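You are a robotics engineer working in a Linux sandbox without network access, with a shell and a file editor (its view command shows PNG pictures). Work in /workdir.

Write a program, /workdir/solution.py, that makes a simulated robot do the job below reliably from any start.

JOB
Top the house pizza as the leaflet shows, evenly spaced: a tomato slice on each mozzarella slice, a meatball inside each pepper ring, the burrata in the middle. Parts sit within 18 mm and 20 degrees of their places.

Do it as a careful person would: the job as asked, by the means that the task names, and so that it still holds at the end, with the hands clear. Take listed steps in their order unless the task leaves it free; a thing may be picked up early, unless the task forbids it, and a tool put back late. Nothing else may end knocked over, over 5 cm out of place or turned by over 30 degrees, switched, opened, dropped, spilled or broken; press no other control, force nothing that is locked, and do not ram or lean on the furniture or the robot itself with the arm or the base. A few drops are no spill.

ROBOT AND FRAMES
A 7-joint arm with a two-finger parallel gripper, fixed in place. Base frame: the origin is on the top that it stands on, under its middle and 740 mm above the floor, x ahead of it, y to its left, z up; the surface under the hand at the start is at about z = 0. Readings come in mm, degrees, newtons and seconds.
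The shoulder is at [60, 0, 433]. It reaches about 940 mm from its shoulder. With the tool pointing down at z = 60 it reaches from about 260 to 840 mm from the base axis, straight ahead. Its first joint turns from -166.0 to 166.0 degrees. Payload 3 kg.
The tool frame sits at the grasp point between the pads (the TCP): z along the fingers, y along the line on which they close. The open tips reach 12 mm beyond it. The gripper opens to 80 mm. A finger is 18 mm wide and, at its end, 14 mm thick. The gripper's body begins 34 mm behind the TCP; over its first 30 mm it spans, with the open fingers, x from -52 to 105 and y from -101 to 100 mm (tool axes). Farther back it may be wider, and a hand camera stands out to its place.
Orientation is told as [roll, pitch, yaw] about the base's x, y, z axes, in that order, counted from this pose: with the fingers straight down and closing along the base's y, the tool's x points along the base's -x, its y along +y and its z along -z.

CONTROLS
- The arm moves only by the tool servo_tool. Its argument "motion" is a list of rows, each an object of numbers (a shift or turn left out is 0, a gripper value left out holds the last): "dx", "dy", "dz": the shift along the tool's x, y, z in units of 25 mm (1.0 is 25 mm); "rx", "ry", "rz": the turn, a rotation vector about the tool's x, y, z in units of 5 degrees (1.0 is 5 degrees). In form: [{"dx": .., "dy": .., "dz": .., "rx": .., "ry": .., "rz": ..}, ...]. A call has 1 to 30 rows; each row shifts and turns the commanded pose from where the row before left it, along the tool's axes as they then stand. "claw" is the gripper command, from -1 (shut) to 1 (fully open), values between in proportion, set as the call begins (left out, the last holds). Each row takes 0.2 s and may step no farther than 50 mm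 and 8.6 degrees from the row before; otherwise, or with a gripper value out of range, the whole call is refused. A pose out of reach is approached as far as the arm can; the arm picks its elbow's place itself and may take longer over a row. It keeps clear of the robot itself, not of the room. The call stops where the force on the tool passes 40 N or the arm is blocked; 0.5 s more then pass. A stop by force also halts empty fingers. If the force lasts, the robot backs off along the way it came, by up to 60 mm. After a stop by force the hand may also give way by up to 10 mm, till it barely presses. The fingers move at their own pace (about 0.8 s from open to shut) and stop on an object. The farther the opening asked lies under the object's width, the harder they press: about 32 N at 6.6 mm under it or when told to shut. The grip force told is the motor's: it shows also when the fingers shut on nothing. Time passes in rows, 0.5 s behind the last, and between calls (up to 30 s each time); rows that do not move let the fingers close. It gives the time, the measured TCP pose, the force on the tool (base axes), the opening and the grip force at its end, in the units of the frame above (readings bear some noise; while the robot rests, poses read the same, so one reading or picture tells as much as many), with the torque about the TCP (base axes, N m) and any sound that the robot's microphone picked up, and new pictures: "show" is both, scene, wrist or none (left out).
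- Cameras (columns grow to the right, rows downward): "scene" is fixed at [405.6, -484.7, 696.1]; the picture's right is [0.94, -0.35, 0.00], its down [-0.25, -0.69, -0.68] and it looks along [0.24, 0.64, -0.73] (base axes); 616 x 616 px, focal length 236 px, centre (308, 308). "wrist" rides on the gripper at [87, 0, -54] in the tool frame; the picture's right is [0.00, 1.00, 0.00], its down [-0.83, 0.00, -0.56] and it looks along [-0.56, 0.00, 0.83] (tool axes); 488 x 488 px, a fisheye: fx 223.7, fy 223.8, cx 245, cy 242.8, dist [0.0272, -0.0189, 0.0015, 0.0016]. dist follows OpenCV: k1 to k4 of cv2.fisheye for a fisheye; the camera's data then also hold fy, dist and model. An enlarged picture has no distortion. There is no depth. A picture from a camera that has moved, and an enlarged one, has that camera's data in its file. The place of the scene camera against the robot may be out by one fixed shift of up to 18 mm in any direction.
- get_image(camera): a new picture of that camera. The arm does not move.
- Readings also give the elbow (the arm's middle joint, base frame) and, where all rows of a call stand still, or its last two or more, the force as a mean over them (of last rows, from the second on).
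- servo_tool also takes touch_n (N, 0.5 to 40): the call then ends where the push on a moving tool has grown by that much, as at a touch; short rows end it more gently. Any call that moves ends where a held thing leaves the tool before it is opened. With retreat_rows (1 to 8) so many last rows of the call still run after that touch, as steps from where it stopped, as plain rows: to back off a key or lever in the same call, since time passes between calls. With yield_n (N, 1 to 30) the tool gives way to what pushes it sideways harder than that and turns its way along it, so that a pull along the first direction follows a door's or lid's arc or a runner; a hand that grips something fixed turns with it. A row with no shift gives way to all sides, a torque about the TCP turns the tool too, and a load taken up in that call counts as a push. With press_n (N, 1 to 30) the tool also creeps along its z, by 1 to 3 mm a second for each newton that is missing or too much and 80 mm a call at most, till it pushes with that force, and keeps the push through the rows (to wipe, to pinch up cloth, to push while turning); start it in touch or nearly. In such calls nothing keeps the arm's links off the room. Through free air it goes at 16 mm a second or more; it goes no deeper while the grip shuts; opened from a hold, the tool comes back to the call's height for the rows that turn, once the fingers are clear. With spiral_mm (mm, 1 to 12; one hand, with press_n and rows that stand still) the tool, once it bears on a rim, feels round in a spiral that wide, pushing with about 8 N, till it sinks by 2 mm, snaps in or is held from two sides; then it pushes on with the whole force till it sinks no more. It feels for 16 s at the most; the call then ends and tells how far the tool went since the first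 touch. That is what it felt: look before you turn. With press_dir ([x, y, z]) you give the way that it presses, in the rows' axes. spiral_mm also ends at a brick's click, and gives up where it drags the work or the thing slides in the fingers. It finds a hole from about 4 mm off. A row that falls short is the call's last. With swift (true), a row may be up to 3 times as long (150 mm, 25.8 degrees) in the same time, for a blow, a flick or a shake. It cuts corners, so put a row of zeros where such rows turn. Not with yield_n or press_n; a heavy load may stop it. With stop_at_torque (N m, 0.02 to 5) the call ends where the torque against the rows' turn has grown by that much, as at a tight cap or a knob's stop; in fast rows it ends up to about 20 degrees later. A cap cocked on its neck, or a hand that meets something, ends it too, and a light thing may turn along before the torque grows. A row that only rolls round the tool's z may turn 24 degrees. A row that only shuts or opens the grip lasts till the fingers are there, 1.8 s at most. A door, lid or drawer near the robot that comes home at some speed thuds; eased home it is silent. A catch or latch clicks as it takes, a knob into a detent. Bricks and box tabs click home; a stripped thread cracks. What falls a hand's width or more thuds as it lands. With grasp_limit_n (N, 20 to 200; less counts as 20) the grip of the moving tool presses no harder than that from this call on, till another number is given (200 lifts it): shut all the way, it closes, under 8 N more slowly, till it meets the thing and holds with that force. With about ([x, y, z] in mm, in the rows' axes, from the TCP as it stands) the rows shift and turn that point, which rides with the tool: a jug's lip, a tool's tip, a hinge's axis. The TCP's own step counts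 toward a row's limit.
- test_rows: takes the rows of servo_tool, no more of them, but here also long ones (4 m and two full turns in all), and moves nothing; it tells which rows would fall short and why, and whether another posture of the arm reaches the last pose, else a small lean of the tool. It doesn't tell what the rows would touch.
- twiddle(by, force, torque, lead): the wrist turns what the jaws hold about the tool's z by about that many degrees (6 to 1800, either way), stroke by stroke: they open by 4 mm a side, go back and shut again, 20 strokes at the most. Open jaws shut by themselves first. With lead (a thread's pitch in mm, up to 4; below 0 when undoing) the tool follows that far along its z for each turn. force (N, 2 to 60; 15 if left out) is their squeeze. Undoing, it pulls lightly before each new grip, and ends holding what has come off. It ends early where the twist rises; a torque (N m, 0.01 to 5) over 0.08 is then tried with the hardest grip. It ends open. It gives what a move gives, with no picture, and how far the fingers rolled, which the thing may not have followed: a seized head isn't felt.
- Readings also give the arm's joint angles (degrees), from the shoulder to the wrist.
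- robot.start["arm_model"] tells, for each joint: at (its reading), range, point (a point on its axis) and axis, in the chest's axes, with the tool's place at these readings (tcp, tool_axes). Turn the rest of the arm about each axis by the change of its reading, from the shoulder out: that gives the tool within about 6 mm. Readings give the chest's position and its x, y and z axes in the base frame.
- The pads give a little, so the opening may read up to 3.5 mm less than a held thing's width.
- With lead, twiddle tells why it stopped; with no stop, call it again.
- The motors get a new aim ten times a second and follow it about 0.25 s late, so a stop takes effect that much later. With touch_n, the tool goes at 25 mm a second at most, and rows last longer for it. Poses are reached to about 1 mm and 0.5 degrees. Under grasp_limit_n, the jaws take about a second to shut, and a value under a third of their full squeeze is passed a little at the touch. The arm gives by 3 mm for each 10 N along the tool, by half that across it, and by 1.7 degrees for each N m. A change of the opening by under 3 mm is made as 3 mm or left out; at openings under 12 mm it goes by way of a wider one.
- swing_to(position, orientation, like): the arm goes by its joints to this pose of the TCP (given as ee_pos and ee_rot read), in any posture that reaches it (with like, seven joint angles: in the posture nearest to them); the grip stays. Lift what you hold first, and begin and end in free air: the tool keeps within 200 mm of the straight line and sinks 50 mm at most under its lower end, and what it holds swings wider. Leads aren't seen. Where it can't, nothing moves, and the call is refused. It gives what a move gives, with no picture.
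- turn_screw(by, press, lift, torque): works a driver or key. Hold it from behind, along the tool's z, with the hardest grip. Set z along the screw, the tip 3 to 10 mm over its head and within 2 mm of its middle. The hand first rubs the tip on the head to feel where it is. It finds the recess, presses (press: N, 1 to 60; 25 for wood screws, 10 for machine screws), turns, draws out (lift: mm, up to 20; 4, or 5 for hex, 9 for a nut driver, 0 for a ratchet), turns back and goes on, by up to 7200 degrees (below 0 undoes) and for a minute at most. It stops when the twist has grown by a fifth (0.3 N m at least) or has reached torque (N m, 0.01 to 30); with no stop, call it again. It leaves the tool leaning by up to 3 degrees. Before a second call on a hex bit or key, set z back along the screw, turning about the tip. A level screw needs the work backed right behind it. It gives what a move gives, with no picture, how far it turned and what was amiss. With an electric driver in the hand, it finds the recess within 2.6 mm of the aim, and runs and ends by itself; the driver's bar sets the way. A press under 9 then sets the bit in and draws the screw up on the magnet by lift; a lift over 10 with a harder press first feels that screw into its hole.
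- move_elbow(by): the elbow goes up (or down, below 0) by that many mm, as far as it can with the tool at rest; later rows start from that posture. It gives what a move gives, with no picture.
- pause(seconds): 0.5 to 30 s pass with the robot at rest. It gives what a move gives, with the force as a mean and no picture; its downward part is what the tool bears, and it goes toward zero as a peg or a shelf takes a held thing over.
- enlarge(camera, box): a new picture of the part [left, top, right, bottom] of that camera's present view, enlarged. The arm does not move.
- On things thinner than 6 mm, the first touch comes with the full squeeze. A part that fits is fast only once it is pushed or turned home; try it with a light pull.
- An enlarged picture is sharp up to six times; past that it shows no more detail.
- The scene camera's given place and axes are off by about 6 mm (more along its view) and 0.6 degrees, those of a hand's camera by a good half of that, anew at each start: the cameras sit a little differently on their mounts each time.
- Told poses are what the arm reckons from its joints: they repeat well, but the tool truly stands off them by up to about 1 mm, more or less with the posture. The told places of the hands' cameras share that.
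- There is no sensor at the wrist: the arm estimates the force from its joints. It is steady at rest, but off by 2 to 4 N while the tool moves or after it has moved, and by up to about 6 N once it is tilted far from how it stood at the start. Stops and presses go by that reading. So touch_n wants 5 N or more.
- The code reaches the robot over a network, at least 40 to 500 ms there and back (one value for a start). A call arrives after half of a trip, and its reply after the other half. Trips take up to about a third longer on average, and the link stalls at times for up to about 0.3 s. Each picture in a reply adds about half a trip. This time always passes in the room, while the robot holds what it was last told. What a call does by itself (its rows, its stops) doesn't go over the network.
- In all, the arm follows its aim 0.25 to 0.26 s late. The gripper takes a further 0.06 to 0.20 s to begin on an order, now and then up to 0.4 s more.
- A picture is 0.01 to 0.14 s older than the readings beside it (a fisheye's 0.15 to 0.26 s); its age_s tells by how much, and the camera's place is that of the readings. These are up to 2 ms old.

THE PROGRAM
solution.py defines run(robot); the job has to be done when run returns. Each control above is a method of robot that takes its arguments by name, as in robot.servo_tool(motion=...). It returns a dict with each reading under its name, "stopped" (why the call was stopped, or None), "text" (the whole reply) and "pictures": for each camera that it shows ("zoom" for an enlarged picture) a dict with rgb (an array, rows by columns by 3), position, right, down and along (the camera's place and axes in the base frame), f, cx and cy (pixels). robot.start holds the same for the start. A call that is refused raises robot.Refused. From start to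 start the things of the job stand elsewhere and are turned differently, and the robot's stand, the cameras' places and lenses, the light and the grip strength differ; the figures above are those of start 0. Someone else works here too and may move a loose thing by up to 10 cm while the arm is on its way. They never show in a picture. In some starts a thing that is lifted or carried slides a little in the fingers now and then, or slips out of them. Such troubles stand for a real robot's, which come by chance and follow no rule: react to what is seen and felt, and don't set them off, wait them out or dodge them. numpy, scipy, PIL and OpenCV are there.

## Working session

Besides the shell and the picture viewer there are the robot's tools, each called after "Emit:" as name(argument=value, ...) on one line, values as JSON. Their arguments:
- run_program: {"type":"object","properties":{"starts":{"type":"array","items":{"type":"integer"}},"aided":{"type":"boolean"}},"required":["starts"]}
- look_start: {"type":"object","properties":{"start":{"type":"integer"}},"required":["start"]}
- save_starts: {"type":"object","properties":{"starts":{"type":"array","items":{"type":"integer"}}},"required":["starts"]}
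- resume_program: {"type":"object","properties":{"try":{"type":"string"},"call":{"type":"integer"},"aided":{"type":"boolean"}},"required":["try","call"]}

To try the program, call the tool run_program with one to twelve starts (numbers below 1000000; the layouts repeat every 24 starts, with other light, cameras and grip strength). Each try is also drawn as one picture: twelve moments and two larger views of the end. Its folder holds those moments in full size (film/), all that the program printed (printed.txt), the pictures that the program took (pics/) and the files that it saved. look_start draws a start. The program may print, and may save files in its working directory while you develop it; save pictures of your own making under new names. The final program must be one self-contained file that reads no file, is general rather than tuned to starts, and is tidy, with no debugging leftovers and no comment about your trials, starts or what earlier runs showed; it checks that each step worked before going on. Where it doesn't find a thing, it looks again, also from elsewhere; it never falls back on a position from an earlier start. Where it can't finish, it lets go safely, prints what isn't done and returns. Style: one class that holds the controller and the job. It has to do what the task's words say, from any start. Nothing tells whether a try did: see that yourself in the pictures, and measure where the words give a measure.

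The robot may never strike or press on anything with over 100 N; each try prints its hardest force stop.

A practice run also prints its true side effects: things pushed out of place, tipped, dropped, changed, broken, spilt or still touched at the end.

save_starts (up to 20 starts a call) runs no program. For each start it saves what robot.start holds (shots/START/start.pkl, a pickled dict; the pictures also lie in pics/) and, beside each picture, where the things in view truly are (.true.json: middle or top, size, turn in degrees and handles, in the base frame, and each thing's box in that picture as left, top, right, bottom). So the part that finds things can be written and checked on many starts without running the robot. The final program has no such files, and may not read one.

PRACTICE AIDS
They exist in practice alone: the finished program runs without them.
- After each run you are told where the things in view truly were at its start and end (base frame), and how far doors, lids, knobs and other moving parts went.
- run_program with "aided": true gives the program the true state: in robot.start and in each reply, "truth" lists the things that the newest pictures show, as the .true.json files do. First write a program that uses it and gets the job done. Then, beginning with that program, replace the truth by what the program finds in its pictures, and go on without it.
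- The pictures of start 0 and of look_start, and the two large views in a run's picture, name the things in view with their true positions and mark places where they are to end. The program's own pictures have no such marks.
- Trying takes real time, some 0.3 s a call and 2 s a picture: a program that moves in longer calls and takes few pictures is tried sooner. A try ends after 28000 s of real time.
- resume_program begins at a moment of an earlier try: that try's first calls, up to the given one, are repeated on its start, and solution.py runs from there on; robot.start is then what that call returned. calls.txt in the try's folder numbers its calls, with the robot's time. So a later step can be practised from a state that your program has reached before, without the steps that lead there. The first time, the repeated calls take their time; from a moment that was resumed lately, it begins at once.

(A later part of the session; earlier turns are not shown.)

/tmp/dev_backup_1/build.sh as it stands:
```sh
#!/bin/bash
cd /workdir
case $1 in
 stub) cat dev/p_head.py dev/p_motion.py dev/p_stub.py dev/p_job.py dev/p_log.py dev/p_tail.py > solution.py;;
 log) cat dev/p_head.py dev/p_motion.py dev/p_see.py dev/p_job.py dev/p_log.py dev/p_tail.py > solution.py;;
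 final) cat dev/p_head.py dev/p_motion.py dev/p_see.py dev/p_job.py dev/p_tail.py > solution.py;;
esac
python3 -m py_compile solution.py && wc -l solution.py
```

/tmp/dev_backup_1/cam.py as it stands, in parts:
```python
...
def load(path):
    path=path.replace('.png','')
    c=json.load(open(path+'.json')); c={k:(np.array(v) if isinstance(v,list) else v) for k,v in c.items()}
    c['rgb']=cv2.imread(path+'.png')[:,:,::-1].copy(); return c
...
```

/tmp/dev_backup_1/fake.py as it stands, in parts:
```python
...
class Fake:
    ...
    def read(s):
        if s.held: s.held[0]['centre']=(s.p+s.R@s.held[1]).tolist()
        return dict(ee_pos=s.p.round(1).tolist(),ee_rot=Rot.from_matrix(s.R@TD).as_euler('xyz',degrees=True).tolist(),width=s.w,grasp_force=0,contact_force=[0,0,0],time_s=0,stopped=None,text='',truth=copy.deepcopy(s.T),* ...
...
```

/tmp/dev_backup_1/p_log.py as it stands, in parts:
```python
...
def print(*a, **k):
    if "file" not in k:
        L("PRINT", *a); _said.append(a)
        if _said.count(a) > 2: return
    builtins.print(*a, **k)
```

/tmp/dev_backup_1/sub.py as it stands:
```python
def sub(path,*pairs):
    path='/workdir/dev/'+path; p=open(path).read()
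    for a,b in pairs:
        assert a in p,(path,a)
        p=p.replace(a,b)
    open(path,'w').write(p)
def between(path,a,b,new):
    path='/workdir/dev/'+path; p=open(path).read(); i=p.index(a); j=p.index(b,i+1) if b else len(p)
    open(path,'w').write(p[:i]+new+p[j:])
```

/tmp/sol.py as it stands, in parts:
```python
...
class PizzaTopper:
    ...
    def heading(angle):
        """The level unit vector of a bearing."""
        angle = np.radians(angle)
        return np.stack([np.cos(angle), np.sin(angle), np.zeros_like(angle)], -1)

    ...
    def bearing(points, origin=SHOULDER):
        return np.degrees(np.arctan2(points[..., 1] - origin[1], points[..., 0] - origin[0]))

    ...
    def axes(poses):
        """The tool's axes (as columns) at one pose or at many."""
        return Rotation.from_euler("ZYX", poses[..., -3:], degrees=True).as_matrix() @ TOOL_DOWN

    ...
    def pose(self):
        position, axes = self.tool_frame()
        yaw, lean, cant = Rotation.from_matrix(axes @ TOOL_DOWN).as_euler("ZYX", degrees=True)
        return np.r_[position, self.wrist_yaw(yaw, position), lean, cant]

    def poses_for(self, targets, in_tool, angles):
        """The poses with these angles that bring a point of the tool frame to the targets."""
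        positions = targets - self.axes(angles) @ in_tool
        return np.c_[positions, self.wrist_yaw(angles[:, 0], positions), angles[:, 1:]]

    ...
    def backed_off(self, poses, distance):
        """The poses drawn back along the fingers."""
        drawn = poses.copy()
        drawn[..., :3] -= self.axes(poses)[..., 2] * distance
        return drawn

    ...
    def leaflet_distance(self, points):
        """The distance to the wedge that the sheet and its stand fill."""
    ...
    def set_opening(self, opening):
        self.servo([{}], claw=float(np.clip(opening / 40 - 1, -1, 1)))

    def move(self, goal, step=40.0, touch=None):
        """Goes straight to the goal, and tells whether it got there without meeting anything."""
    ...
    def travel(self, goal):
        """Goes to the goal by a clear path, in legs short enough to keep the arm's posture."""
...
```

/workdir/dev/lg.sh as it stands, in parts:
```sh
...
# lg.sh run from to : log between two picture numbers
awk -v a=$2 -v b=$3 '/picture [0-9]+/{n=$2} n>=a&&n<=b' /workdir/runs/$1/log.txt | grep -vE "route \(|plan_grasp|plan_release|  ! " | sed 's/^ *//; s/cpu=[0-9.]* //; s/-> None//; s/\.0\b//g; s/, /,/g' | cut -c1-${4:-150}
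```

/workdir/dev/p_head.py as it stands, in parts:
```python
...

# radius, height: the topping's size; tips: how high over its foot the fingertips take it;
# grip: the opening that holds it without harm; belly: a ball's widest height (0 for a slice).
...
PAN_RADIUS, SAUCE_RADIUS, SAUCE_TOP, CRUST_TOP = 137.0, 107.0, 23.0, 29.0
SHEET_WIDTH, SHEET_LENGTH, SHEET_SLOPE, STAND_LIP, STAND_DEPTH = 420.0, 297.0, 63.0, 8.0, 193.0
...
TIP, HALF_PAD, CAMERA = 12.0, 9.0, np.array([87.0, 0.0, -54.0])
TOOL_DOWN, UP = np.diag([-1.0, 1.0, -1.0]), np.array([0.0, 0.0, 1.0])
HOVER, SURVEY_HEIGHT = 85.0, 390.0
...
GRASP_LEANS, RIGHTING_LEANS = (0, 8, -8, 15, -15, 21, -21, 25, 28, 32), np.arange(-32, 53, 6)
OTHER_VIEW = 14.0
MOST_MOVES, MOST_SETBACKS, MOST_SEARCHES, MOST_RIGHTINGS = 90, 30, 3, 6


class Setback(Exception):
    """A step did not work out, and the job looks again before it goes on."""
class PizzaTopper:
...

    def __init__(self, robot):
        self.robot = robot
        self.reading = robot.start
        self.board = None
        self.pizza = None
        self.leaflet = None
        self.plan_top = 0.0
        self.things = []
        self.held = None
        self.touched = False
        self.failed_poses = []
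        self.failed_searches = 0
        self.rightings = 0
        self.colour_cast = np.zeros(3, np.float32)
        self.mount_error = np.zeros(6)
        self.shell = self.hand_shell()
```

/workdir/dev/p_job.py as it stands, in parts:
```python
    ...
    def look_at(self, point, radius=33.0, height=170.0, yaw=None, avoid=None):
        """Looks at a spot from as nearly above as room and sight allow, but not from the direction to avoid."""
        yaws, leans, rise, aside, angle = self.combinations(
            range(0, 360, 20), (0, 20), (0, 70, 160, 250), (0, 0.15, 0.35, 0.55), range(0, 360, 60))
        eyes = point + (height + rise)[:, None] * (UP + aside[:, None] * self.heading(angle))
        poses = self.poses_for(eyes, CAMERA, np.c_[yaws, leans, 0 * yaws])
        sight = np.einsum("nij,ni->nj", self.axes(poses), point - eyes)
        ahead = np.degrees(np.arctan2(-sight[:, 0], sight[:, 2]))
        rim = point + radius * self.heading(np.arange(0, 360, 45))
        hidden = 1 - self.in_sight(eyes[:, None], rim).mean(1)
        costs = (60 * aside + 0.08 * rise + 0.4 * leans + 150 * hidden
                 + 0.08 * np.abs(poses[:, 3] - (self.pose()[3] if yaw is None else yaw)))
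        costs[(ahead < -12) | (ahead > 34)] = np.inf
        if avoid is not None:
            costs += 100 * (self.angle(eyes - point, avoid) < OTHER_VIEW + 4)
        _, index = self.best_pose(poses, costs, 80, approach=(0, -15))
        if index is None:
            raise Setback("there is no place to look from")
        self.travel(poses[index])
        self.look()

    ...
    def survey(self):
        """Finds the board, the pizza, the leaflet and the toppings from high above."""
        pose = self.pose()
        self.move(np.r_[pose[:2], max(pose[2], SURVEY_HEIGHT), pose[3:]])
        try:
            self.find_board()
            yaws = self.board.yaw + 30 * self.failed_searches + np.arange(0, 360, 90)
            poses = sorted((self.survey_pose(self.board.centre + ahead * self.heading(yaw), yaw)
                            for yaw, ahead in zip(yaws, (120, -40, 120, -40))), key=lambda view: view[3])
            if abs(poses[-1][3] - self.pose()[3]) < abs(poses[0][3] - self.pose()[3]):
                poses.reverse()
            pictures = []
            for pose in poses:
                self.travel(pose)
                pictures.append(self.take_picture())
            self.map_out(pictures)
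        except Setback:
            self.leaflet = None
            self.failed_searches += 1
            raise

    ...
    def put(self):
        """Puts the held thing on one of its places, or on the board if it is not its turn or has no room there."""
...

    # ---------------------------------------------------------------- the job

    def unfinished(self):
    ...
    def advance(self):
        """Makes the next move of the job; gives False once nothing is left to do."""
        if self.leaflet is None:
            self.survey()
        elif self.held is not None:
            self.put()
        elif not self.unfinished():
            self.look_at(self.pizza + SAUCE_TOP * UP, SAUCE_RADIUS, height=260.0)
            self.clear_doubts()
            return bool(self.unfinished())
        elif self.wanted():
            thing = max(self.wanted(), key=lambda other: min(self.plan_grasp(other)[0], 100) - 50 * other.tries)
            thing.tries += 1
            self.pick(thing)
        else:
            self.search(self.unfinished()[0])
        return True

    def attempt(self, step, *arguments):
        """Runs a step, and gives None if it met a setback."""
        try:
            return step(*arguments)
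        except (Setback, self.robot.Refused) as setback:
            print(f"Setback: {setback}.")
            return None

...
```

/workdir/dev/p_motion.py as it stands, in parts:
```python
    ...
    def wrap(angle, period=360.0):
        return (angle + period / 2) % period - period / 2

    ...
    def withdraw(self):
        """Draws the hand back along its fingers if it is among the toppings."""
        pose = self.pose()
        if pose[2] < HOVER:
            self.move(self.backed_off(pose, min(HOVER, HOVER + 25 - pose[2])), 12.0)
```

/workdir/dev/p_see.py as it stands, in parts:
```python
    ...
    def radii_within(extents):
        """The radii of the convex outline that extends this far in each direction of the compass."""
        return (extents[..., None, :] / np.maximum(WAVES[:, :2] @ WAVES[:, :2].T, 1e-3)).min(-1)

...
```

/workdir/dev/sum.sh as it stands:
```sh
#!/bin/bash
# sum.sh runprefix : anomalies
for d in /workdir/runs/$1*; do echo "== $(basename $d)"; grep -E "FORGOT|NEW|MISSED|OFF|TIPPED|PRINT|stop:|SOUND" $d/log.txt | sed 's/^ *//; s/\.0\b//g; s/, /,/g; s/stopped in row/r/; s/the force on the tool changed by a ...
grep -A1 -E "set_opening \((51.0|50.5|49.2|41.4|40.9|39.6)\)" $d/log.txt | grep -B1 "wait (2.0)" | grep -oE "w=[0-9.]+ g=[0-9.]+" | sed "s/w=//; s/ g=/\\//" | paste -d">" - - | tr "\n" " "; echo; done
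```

View /workdir/dev/m.png

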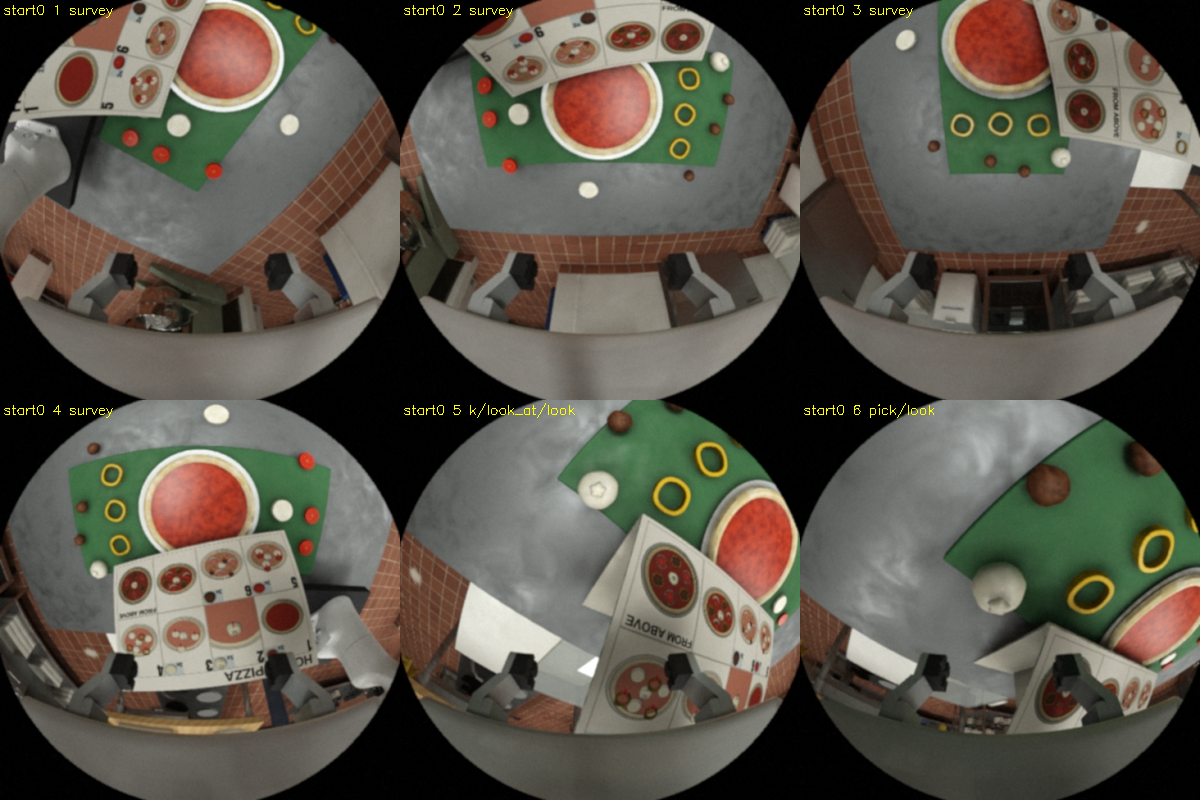

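```bash
cd /workdir/dev; python3 - <<'E'
from PIL import Image
import glob,json
a=Image.open('/workdir/start0/pics/000_scene.png'); print(a.size)
print(json.load(open('/workdir/shots/0/pics/'+[f for f in __import__('os').listdir('/workdir/shots/0/pics') if 'scene' in f and 'true' in f][0])).__repr__()[-700:])
b=Image.open(sorted(glob.glob('/workdir/shots/0/pics/*scene.png'))[0]).crop((130,90,330,240)).resize((800,600),Image.LANCZOS)
fs=sorted(glob.glob('/workdir/runs/026_start0/film/*')); print(fs)
c=Image.open(fs[-1]); print(c.size)
m=Image.new('RGB',(1400,600)); m.paste(b,(0,0)); m.paste(c.resize((600,int(600*c.size[1]/c.size[0]))),(800,0)); m.save('m.png')
E
```

```text
(616, 616)
0, 240, 206, 246]}, {'name': 'burrata', 'centre': [167.0, 675.0, 34.0], 'size': [50.0, 50.0, 43.0], 'yaw': 138.0, 'tilt': 0, 'foot_top_z': [12.0, 55.0], 'box': [179, 245, 190, 254]}, {'name': 'house pizza leaflet', 'centre': [110.0, 384.0, 150.0], 'size': [420.0, 193.0, 265.0], 'yaw': 103.0, 'tilt': 12, 'foot_top_z': [0.0, 300.0], 'box': [109, 219, 213, 331]}, {'name': 'sauced pizza', 'centre': [305.0, 400.0, 21.0], 'size': [274.0, 274.0, 17.0], 'yaw': 90.0, 'tilt': 0, 'foot_top_z': [12.0, 29.0], 'box': [195, 260, 251, 302]}, {'name': 'topping board', 'centre': [300.0, 400.0, 6.0], 'size': [660.0, 310.0, 12.0], 'yaw': 90.0, 'tilt': 0, 'foot_top_z': [0.0, 12.0], 'box': [180, 238, 270, 352]}]}
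['/workdir/runs/026_start0/film/00_0s.png', '/workdir/runs/026_start0/film/01_19s.png', '/workdir/runs/026_start0/film/02_41s.png', '/workdir/runs/026_start0/film/03_66s.png', '/workdir/runs/026_start0/film/04_83s.png', '/workdir/runs/026_start0/film/05_101s.png', '/workdir/runs/026_start0/film/06_119s.png', '/workdir/runs/026_start0/film/07_143s.png', '/workdir/runs/026_start0/film/08_171s.png', '/workdir/runs/026_start0/film/09_215s.png', '/workdir/runs/026_start0/film/10_253s.png', '/workdir/runs/026_start0/film/11_296s.png']
(640, 400)
```

View /workdir/dev/m.png

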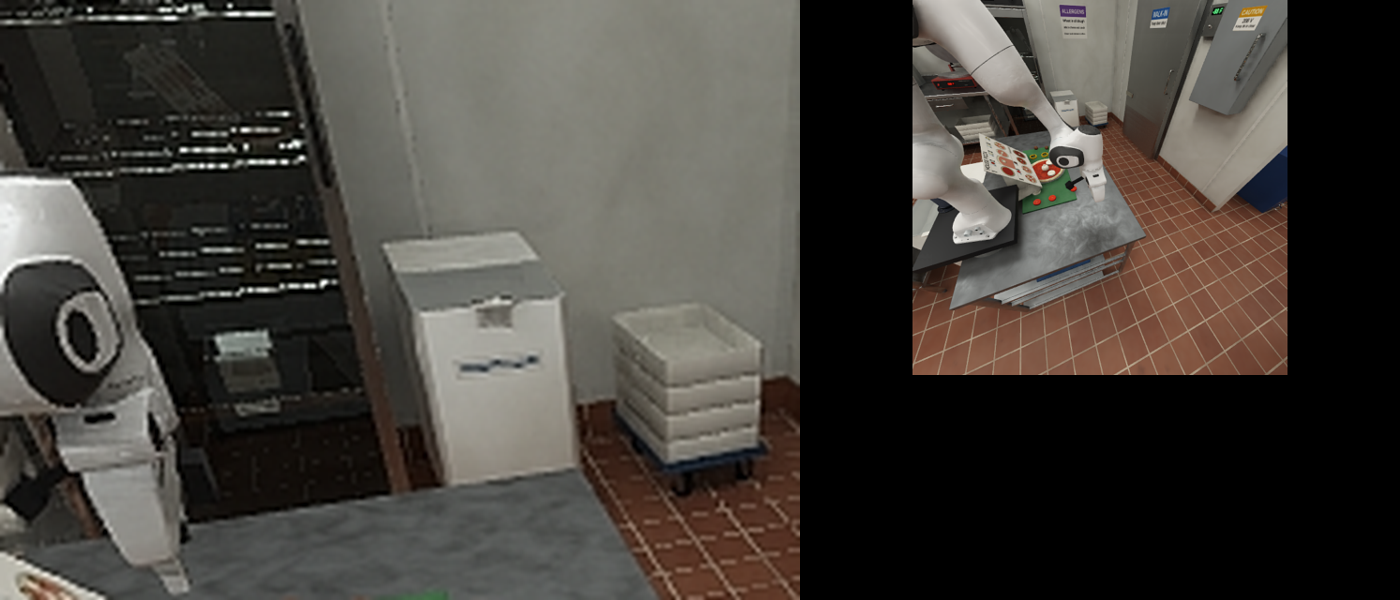

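```bash
cd /workdir/dev; python3 - <<'E'
from PIL import Image
import glob,json,pickle,numpy as np
b=Image.open(sorted(glob.glob('/workdir/shots/0/pics/*scene.png'))[0]).crop((100,205,290,365)).resize((665,560),Image.LANCZOS)
c=Image.open(sorted(glob.glob('/workdir/shots/0/pics/*wrist.png'))[0]).resize((560,560),Image.LANCZOS)
m=Image.new('RGB',(1225,560)); m.paste(b,(0,0)); m.paste(c,(665,0)); m.save('m.png')
E
```

```text
(no output)
```

View /workdir/dev/m.png

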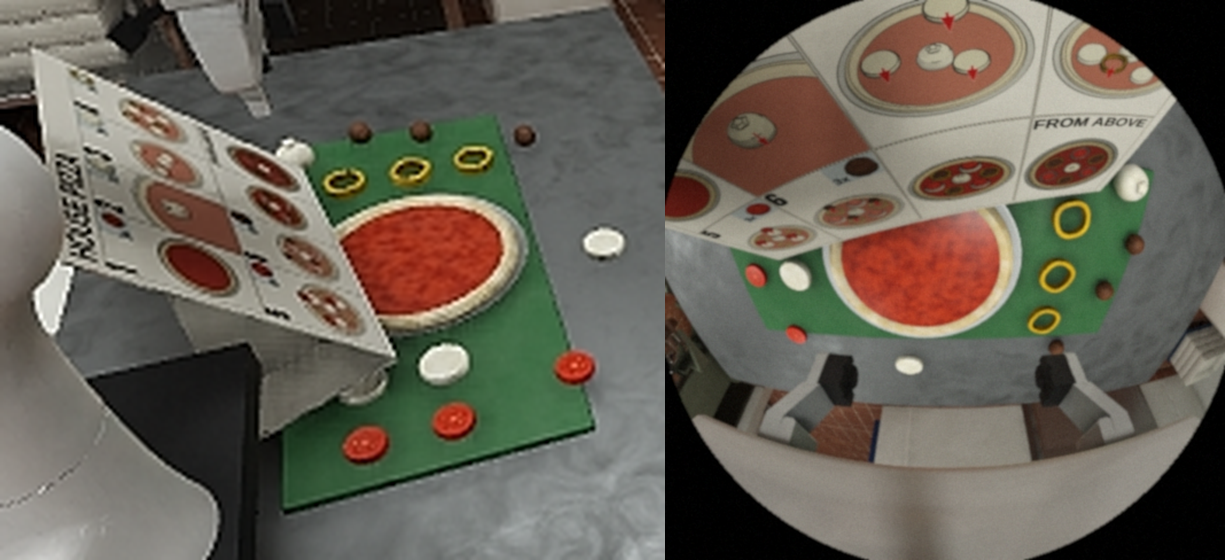

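```bash
cd /workdir/dev; python3 - <<'E'
from sub import *
sub('p_head.py',('OTHER_VIEW = 14.0\n','OTHER_VIEW = 14.0\nNUDGE = 38.0\n'),
 ('        self.touched = False\n','        self.touched = False\n        self.nudged = False\n'))
sub('p_job.py',('''    # ---------------------------------------------------------------- the job
''','''    def nudge_leaflet(self):
        """Pushes a leaflet that lies on the pizza back and square with the board, by less than 5 cm."""
        foot, back = self.leaflet.foot, self.leaflet.axes[:, 1]
        yaws = np.array([self.bearing(foot + back, foot)] * 2 + [self.plan_top])
        ends = np.array([foot - 25 * back, foot,
                         foot + STAND_DEPTH / 2 * back + (NUDGE - STAND_DEPTH / 2) * self.heading(self.plan_top)])
        ends[:, 2] = CRUST_TOP + 4
        start, touch, end = self.poses_for(ends, np.array([-HALF_PAD, 0, TIP]), np.c_[yaws, [(-15, 0)] * 3] + 0.0)
        start[2], touch[2], end[2] = start[2] + 5, touch[2] + 5, end[2] + 5
        self.set_opening(80)
        self.travel(self.backed_off(start, HOVER))
        self.nudged = True
        if self.move(start, 4.0, touch=10) and self.move(touch, 4.0, touch=15):
            self.move(end, 1.5, touch=20)
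        self.move(self.backed_off(self.pose(), HOVER), 12.0)
        self.leaflet = None

    # ---------------------------------------------------------------- the job
'''),
('''        elif self.held is not None:
            self.put()
''','''        elif not self.nudged and self.leaflet_distance(self.pizza + CRUST_TOP * UP) < SAUCE_RADIUS:
            self.nudge_leaflet()
        elif self.held is not None:
            self.put()
'''))
E
bash build.sh log
```

```text
1496 solution.py
```

Emit:
run_program(starts=[24], aided=true)

```text
start 24: the program ran to its end; ended at 781 s after 446 calls; force stops 0; side effects: none; picture: runs/027_start24/film.png
truly, at the start (base frame, mm): mozzarella slice middle [537.0, 364.0, 6.0], turned -149.0 degrees; mozzarella slice middle [317.0, 205.0, 18.0], turned 170.0 degrees; mozzarella slice middle [229.0, 206.0, 18.0], turned 129.0 degrees; vine tomato slice middle [452.0, 152.0, 17.0], turned -106.0 degrees; vine tomato slice middle [317.0, 119.0, 17.0], turned 17.0 degrees; vine tomato slice middle [229.0, 118.0, 17.0], turned -129.0 degrees; yellow pepper ring middle [405.0, 597.0, 19.0], turned -133.0 degrees; yellow pepper ring middle [317.0, 596.0, 19.0], turned -49.0 degrees; yellow pepper ring middle [229.0, 598.0, 19.0], turned 87.0 degrees; beef meatball middle [486.0, 647.0, 14.0], turned -61.0 degrees; beef meatball middle [342.0, 689.0, 26.0], turned 108.0 degrees; beef meatball middle [257.0, 716.0, 26.0], turned -139.0 degrees; burrata middle [167.0, 675.0, 34.0], turned 138.0 degrees; sauced pizza middle [305.0, 400.0, 21.0], turned 90.0 degrees; topping board middle [300.0, 400.0, 6.0], turned 90.0 degrees; house pizza leaflet middle [110.0, 384.0, 150.0], turned 103.0 degrees
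truly, at the end (base frame, mm): mozzarella slice middle [343.0, 463.0, 29.0], turned -150.0 degrees; mozzarella slice middle [342.0, 338.0, 29.0], turned -162.0 degrees; mozzarella slice middle [233.0, 400.0, 29.0], turned 135.0 degrees; vine tomato slice middle [234.0, 400.0, 40.0], turned 14.0 degrees; vine tomato slice middle [344.0, 462.0, 40.0], turned 19.0 degrees; vine tomato slice middle [343.0, 336.0, 40.0], turned -137.0 degrees; yellow pepper ring middle [269.0, 338.0, 30.0], turned -168.0 degrees; yellow pepper ring middle [270.0, 463.0, 30.0], turned -26.0 degrees; yellow pepper ring middle [377.0, 399.0, 30.0], turned 102.0 degrees; beef meatball middle [377.0, 399.0, 37.0], turned -59.0 degrees; beef meatball middle [271.0, 337.0, 37.0], turned 67.0 degrees; beef meatball middle [271.0, 464.0, 37.0], turned -143.0 degrees; burrata middle [306.0, 400.0, 45.0], turned 138.0 degrees; sauced pizza middle [305.0, 400.0, 21.0], turned 90.0 degrees; topping board middle [300.0, 400.0, 6.0], turned 90.0 degrees; house pizza leaflet middle [76.0, 380.0, 146.0], turned 97.0 degrees
Setback: the mozzarella is not as it seemed.
The pizza is topped.
END bu1 mo0 mo1 mo2 ri0 ri1 ri1 to1 to3 to3 me2 me1 me3 t 780.6 cpu 47
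```

```bash
cd /workdir/dev; ./sum.sh 027 150 14; grep -E "MAP" ../runs/027_start24/log.txt | cut -c1-220; grep -E "lower|plan_grasp \(<mozzarella \[2[23]" ../runs/027_start24/log.txt | sed 's/^ *//; s/cpu=[0-9.]* //; s/\.0\b//g; s/, /,/g'| cut -c1-120 | head -16; python3 - <<'E'
from PIL import Image
a=Image.open('/workdir/runs/027_start24/film.png'); print(a.size); a.thumbnail((1300,1300)); a.save('m.png')
E
```

```text
== 027_start24
PRINT Setback: the mozzarella is not as it seemed.
stop: r 2: the held thing left the tool; the commanded pose is now the measured one [317.7,204.1,29.8,67.5,-0.2,0.1] [36.2,38.6,3.4,156.6,7.3,-15.4,-3
stop:  [255,235.5,122.6,172.7,-15.3,-0.2] [-17.2,25.8,46.9,162,-37.6,15.6,-106.3] [0.8,-1,-0.3]
PRINT The pizza is topped.
51.2/1.1>51.0/0.3 50.6/1.3>50.6/1.4 51.4/1.2>51.2/1.4 51.0/0.8>51.0/0.8 42.2/1.4>41.4/0.6 42.0/1.0>41.6/0.4 42.2/1.6>41.4/0.8 
  MAP board [301.3, 399.6, 0.0] 89.8 pizza [305.4, 399.2, 0.0] leaflet [231.3, 409.7, 41.7] [102.5, -0.3, -13.5] top 180 mount [-0.5, -0.2, 1.7, -0.1, -0.1, -0.0] {'mozzarella': -1}
  MAP board [301.0, 399.7, 0.0] 89.9 pizza [305.7, 399.3, 0.0] leaflet [193.8, 392.1, 29.9] [96.1, -0.6, -9.9] top 180 mount [-0.6, 0.2, 2.0, 0.0, -0.0, -0.1] {'burrata': 1, 'mozzarella': -1}
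lower ([168.6,674.9,34.9,82.5,8,0]) -> 0.5 w=64 g=0 F=[0.2,1.5,-0.1] j=[82,64,-1,77,1,47,-3]
lower ([305.8,400.4,46.4,84,8.2,-0]) -> 1.5 w=46.8 g=6.8 F=[2.2,1,1] j=[64,39,-5,131,0,18,-24]
plan_grasp (<mozzarella [230.5,204.9,18]>) -> (44,[230.5,204.9,27.9,172.5,-15,0],68) cpu=0.7
lower ([318,203.6,26,67.5,0,0]) -> 0.9 w=67.8 g=0.1 F=[0.5,-2.5,-1.4] j=[36,40,3,156,7,-16,-36]
lower ([341.5,336.8,37,96,-0.2,0.1]) -> 0.8 w=50.6 g=1 F=[1.2,-1.1,-0.1] j=[49,39,0,140,-3,1,-43]
plan_grasp (<mozzarella [229.8,204.9,18]>) -> (44.3,[229.8,204.9,27.9,172.5,-15,0],68) cpu=0.6
lower ([537.8,362.3,14,67.5,0,0]) -> 0.6 w=67.6 g=0 F=[1,0.9,1.3] j=[40,54,-2,106,6,20,-35]
lower ([342.1,462.1,37.5,66,-0.2,0]) -> 0.9 w=51.2 g=0.9 F=[1.6,-1.2,0.5] j=[63,45,-3,121,8,14,-13]
plan_grasp (<mozzarella [229.8,204.9,18]>) -> (44.3,[229.8,204.9,27.9,172.5,-15,0],68) cpu=0.6
plan_grasp (<mozzarella [229.8,204.9,18]>) -> (44.3,[229.8,204.9,27.9,172.5,-15,0],68) cpu=0.6
plan_grasp (<mozzarella [230.4,204.7,18]>) -> (43.5,[230.4,204.7,27.9,172.5,-15,0],68) cpu=0.2
plan_grasp (<mozzarella [230.4,205.3,18]>) -> (45.3,[230.4,205.3,27.9,172.5,-15,0],68) cpu=0.3
lower ([230.4,205.3,27.9,172.5,-15,0]) -> 0.5 w=68.2 g=0 F=[3,-1.4,0.7] j=[20,40,23,160,25,-8,-157]
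lower ([233.3,399.6,39.3,174,-15,0.3]) -> 0.6 w=51 g=0.2 F=[1.8,-0.3,0.6] j=[45,40,17,137,13,11,-128]
lower ([229.8,597.4,26.5,165,0,0]) -> 0.9 w=65.9 g=0.2 F=[2.2,-0.4,-0.2] j=[72,54,2,102,-3,23,-89]
lower ([378.4,399.1,37.8,180,-0.2,-0.1]) -> 0.2 w=49.4 g=9.6 F=[1.6,-1.2,2.5] j=[48,43,2,127,-7,10,-124]
(1280, 1000)
```

View /workdir/dev/m.png

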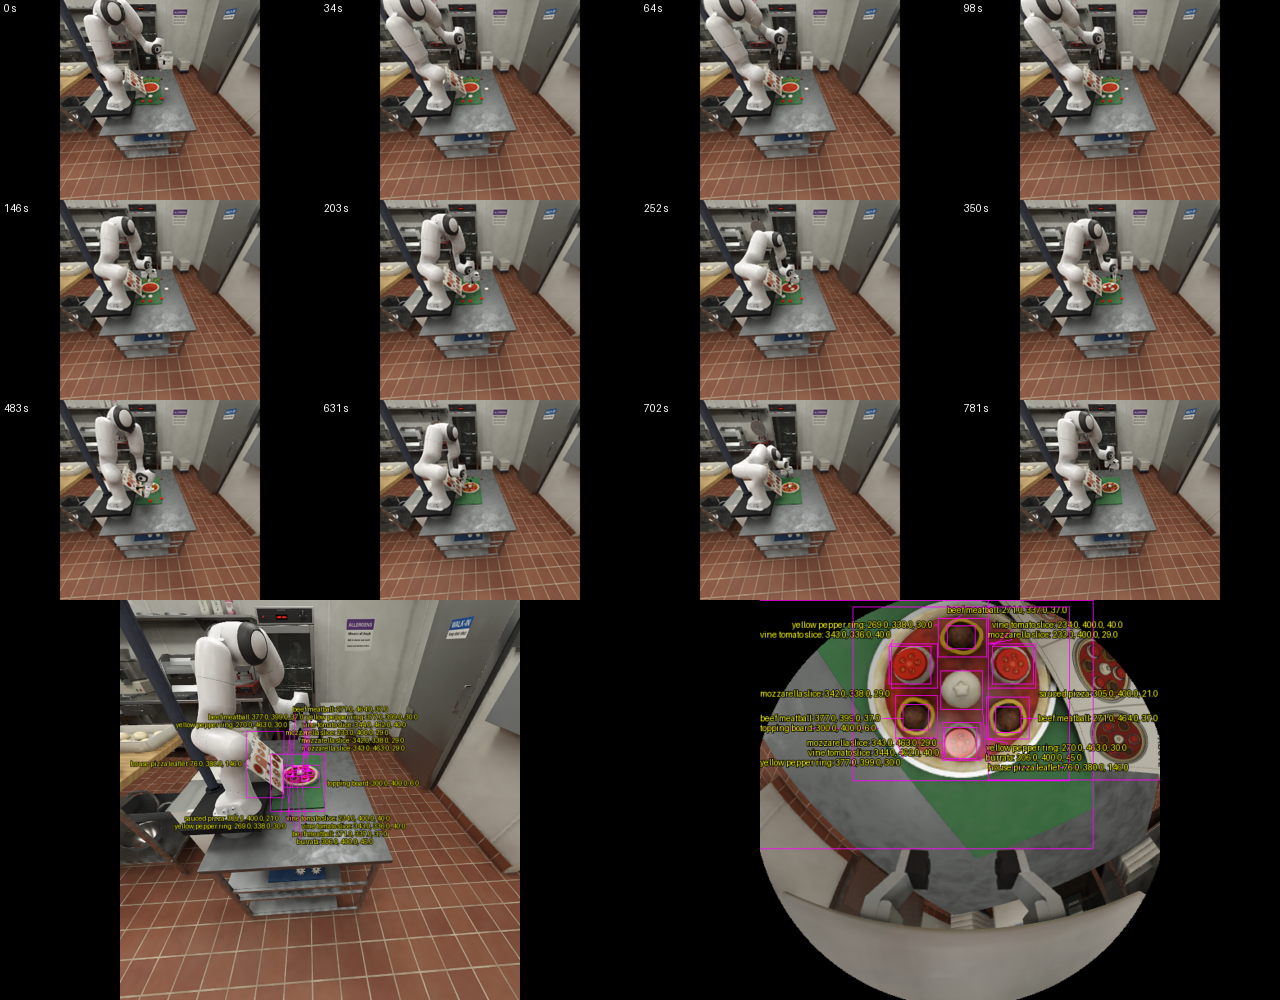

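```bash
cd /workdir/dev; python3 - <<'E'
from sub import *
between('p_job.py','    def nudge_leaflet(self):','    # ---------------------------------------------------------------- the job','''    def nudge_leaflet(self):
        """Pushes a leaflet that lies on the pizza back and square with the board, too little to displace it.

        The open fingers push its foot, nearer to the end that sticks out.
        """
        foot, (along, back, _) = self.leaflet.foot, self.leaflet.axes.T
        facing, away = self.bearing(foot + back, foot), self.heading(self.plan_top)
        aside = np.clip(5 * self.wrap(self.plan_top - facing), -65, 65)
        new_foot = foot + STAND_DEPTH / 2 * (back - away) + NUDGE * away
        tips = np.array([foot + aside * along - 25 * back, foot + aside * along, new_foot + aside * np.cross(away, UP)])
        tips[:, 2] = CRUST_TOP + 9
        angles = np.array([(yaw, -15, 0) for yaw in (facing, facing, self.plan_top)])
        start, touch, end = self.poses_for(tips, np.array([-HALF_PAD, 0, TIP]), angles)
        self.set_opening(80)
        self.travel(self.backed_off(start, HOVER))
        if not (self.move(start, 4.0, touch=10) and self.move(touch, 4.0, touch=15)):
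            raise Setback("the fingers met something at the leaflet")
        self.nudged = True
        self.move(end, 1.5, touch=20)
        self.withdraw()
        self.leaflet = None

''')
between('p_head.py','# radius, height: the topping','    def __init__(self, robot):','''# The toppings. tips: how high over its foot the fingertips take one; grip: the opening that holds
# it without harm; belly: the height at which a ball is widest (0 for a slice).
Kind = namedtuple("Kind", "radius height tips grip belly colour")
KINDS = {
    "burrata": Kind(25.0, 43.0, 11.0, 44.0, 15.0, "white"),
    "mozzarella": Kind(27.0, 12.0, 2.0, 51.0, 0, "white"),
    "ring": Kind(26.0, 13.0, 2.5, 46.0, 0, "yellow"),
    "tomato": Kind(22.0, 10.0, 1.8, 41.4, 0, "red"),
    "meatball": Kind(16.0, 27.0, 9.0, 26.5, 13.5, "brown"),
}
# The balls' profiles as (radius, height) from the flat foot upward, and the circle of a tomato's seeds.
PROFILES = {"burrata": ((15, 0), (23.2, 6.5), (24.2, 18), (20, 31), (9.5, 40), (3, 43)),
            "meatball": ((9, 0), (14, 5), (15.4, 13), (13.7, 20.5), (6, 27))}
SEED_RADIUS = 11.3

# The leaflet's steps: the topping, and its places' bearings from the plan's top (None: the middle).
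STEPS = {"burrata": (None,), "mozzarella": (0, 120, 240), "ring": (60, 180, 300),
         "tomato": (0, 120, 240), "meatball": (60, 180, 300)}
BENEATH = {"tomato": "mozzarella", "meatball": "ring"}
PLAN_RADIUS, PLACE_TOLERANCE = 72.0, 9.0

# The sizes of the board, the pizza and the leaflet on its stand.
BOARD_HALF, BOARD_TOP = np.array([330.0, 155.0]), 12.0
PAN_RADIUS, SAUCE_RADIUS, SAUCE_TOP, CRUST_TOP = 137.0, 107.0, 23.0, 29.0
SHEET_WIDTH, SHEET_LENGTH, SHEET_SLOPE, STAND_LIP, STAND_DEPTH = 420.0, 297.0, 63.0, 8.0, 193.0
# The sauce in the leaflet's drawings, as ellipses: the middle from the sheet's top left, and the half axes.
SHEET_DRAWINGS = ((59, 109, 39, 30), (160, 120, 54, 44), (261, 110, 39, 30), (362, 110, 39, 30),
                  (59, 243, 39, 30), (160, 243, 39, 30), (261, 230, 39, 30), (363, 237, 39, 39))

# The robot: its mounting plate, its arm in the plane of the elbow, and its hand.
PLATE_LOW, PLATE_HIGH = np.array([-220.0, -128.0, 60.0]), np.array([150.0, 222.0, 100.0])
SHOULDER = np.array([60.0, 0.0, 433.0])
UPPER_ARM, FOREARM, WRIST_BACK, WRIST_ASIDE, WRIST_BULGE = 326.6, 392.8, 207.0, 88.0, 82.0
WRIST_SPAN, YAW_SPAN, FOREARM_SKEW, MOST_BEND_BACK = (238.0, 712.0), (-104.0, 196.0), 12.1, 30.0
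TIP, HALF_PAD, CAMERA = 12.0, 9.0, np.array([87.0, 0.0, -54.0])
TOOL_DOWN, UP = np.diag([-1.0, 1.0, -1.0]), np.array([0.0, 0.0, 1.0])

# Seeing.
SURVEY_HEIGHT = 390.0  # of the tool while it maps the table
SEARCH_MARGIN = 300.0  # how far from the board a topping may lie
CELL = 2.5  # of the level grids that pictures are laid on
FINGER_ROW = 0.22  # where the fingers begin, in focal lengths below a picture's middle
OTHER_VIEW = 14.0  # the angle from which two lines of sight count as different
MOUNT_DOUBT = np.array([4.0, 4.0, 4.0, 0.4, 0.4, 0.4])  # the hand camera's shift and turn on its mount
# An outline is traced along the directions of a compass. It may shift, swell, and bulge in two or four lobes.
COMPASS = np.radians(np.arange(0, 360, 7.5))
OUTWARD = np.c_[np.cos(COMPASS), np.sin(COMPASS)]
OUTLINE_MODES = np.c_[OUTWARD, np.ones_like(COMPASS), np.cos(2 * COMPASS), np.sin(2 * COMPASS),
                      np.cos(4 * COMPASS), np.sin(4 * COMPASS)]

# Handling.
HOVER = 85.0  # how far back from a grasp the hand travels
NUDGE = 38.0  # how far the leaflet may be pushed
SURE_GRIP, FAINT_GRIP = 0.45, 0.22  # the grip forces (N) to lift with, and to carry on with
GRASP_LEANS, RIGHTING_LEANS = (0, 8, -8, 15, -15, 21, -21, 25, 28, 32), np.arange(-32, 53, 6)
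MOST_MOVES, MOST_SETBACKS, MOST_SEARCHES, MOST_RIGHTINGS = 90, 30, 3, 6


class PizzaTopper:
    """The controller and the job. A step that does not work out raises RuntimeError, and the job looks again."""

''')
import re
for f in ('p_motion.py','p_see.py','p_job.py'):
    s=open(f).read()
    s=s.replace('except (Setback, self.robot.Refused) as setback','except (RuntimeError, ValueError, self.robot.Refused) as setback')
    s=s.replace('raise Setback(','raise RuntimeError(').replace('except Setback:','except RuntimeError:')
    s=s.replace('WAVES[:, :2]','OUTWARD').replace('WAVES','OUTLINE_MODES')
    open(f,'w').write(s)
E
bash build.sh final; cd ..; awk 'length>120{print FILENAME":"FNR": "$0}' dev/p_head.py dev/p_motion.py dev/p_see.py dev/p_job.py; python3 - <<'E'
import re
s=open('/workdir/solution.py').read()
for n in sorted(set(re.findall(r'def (\w+)',s)+re.findall(r'\b[A-Z][A-Z_]{2,}\b',s))):
    if len(re.findall(r'\b'+n+r'\b',s))<2: print('unused',n)
print(re.findall(r'.*Setback.*',s))
E
```

```text
1410 solution.py
dev/p_see.py:144:             grid, (clear, *logs) = self.overhead(view, self.board.centre, 450, 10, view.clear, *view.logs.transpose(2, 0, 1))
dev/p_see.py:174:         """The middle of the sauce near a guess, the share of its rim that is in view and the share of that which fits."""
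dev/p_see.py:216:         points = stands[:, None, :3] + sheet @ Rotation.from_euler("ZYX", stands[:, 3:], degrees=True).as_matrix().transpose(0, 2, 1)
dev/p_see.py:218:         return sum(self.sample(view, points, (0.65 - view.maps["pale"]) * view.clear)[0] @ weights for view in views) / (
dev/p_see.py:225:                                 options={"initial_simplex": np.eye(len(steps) + 1, len(steps)), "xatol": 0.03, "fatol": 0.001})
dev/p_see.py:230:         yaw, aside, away = self.combinations(self.board.yaw + np.add.outer(range(0, 360, 90), range(-14, 15, 7)).ravel(),
dev/p_see.py:241:         self.leaflet = SimpleNamespace(foot=stand[:3], axes=Rotation.from_euler("ZYX", stand[3:], degrees=True).as_matrix())
dev/p_see.py:275:             inside = self.ring_mean(image, clear, 0.75 * radius * (kind == "ring"), (1 if kind == "ring" else 0.8) * radius)
dev/p_see.py:430:         covered = fits[0].fill < 0.8 and fits[0].pale_rim > 0.2 and fits[1].fill > 0.4 and self.apart(fits[0].centre, fits[1].centre) < 25
dev/p_see.py:431:         return fits if covered and min(fit.seen for fit in fits) > 0.4 and fits[0].support > 0.48 < fits[1].support else []
dev/p_see.py:438:             return all(KINDS[fit.kind].colour != KINDS[kind].colour or self.off_line(view, fit, point) > 18 for fit in fits)
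dev/p_see.py:457:             if kind == "tomato" and self.apart(point, self.pizza) < SAUCE_RADIUS and fresh("mozzarella", point - 11 * UP):
dev/p_see.py:508:             own = np.vstack(thing.rays + [self.bounds(thing.centre, (np.inf, np.inf, 1 + 20 * np.hypot(*thing.up[:2])))])
dev/p_see.py:525:         if self.surplus(thing.kind) > 0 or (thing.missed is not None and self.angle(thing.missed, direction) > OTHER_VIEW):
dev/p_see.py:548:                   if self.sample(view, thing.centre[None], view.clear)[0] > 0.5 and self.slant(view, thing.centre) < 0.76]
unused __init__
['            print(f"Setback: {setback}.")']
```

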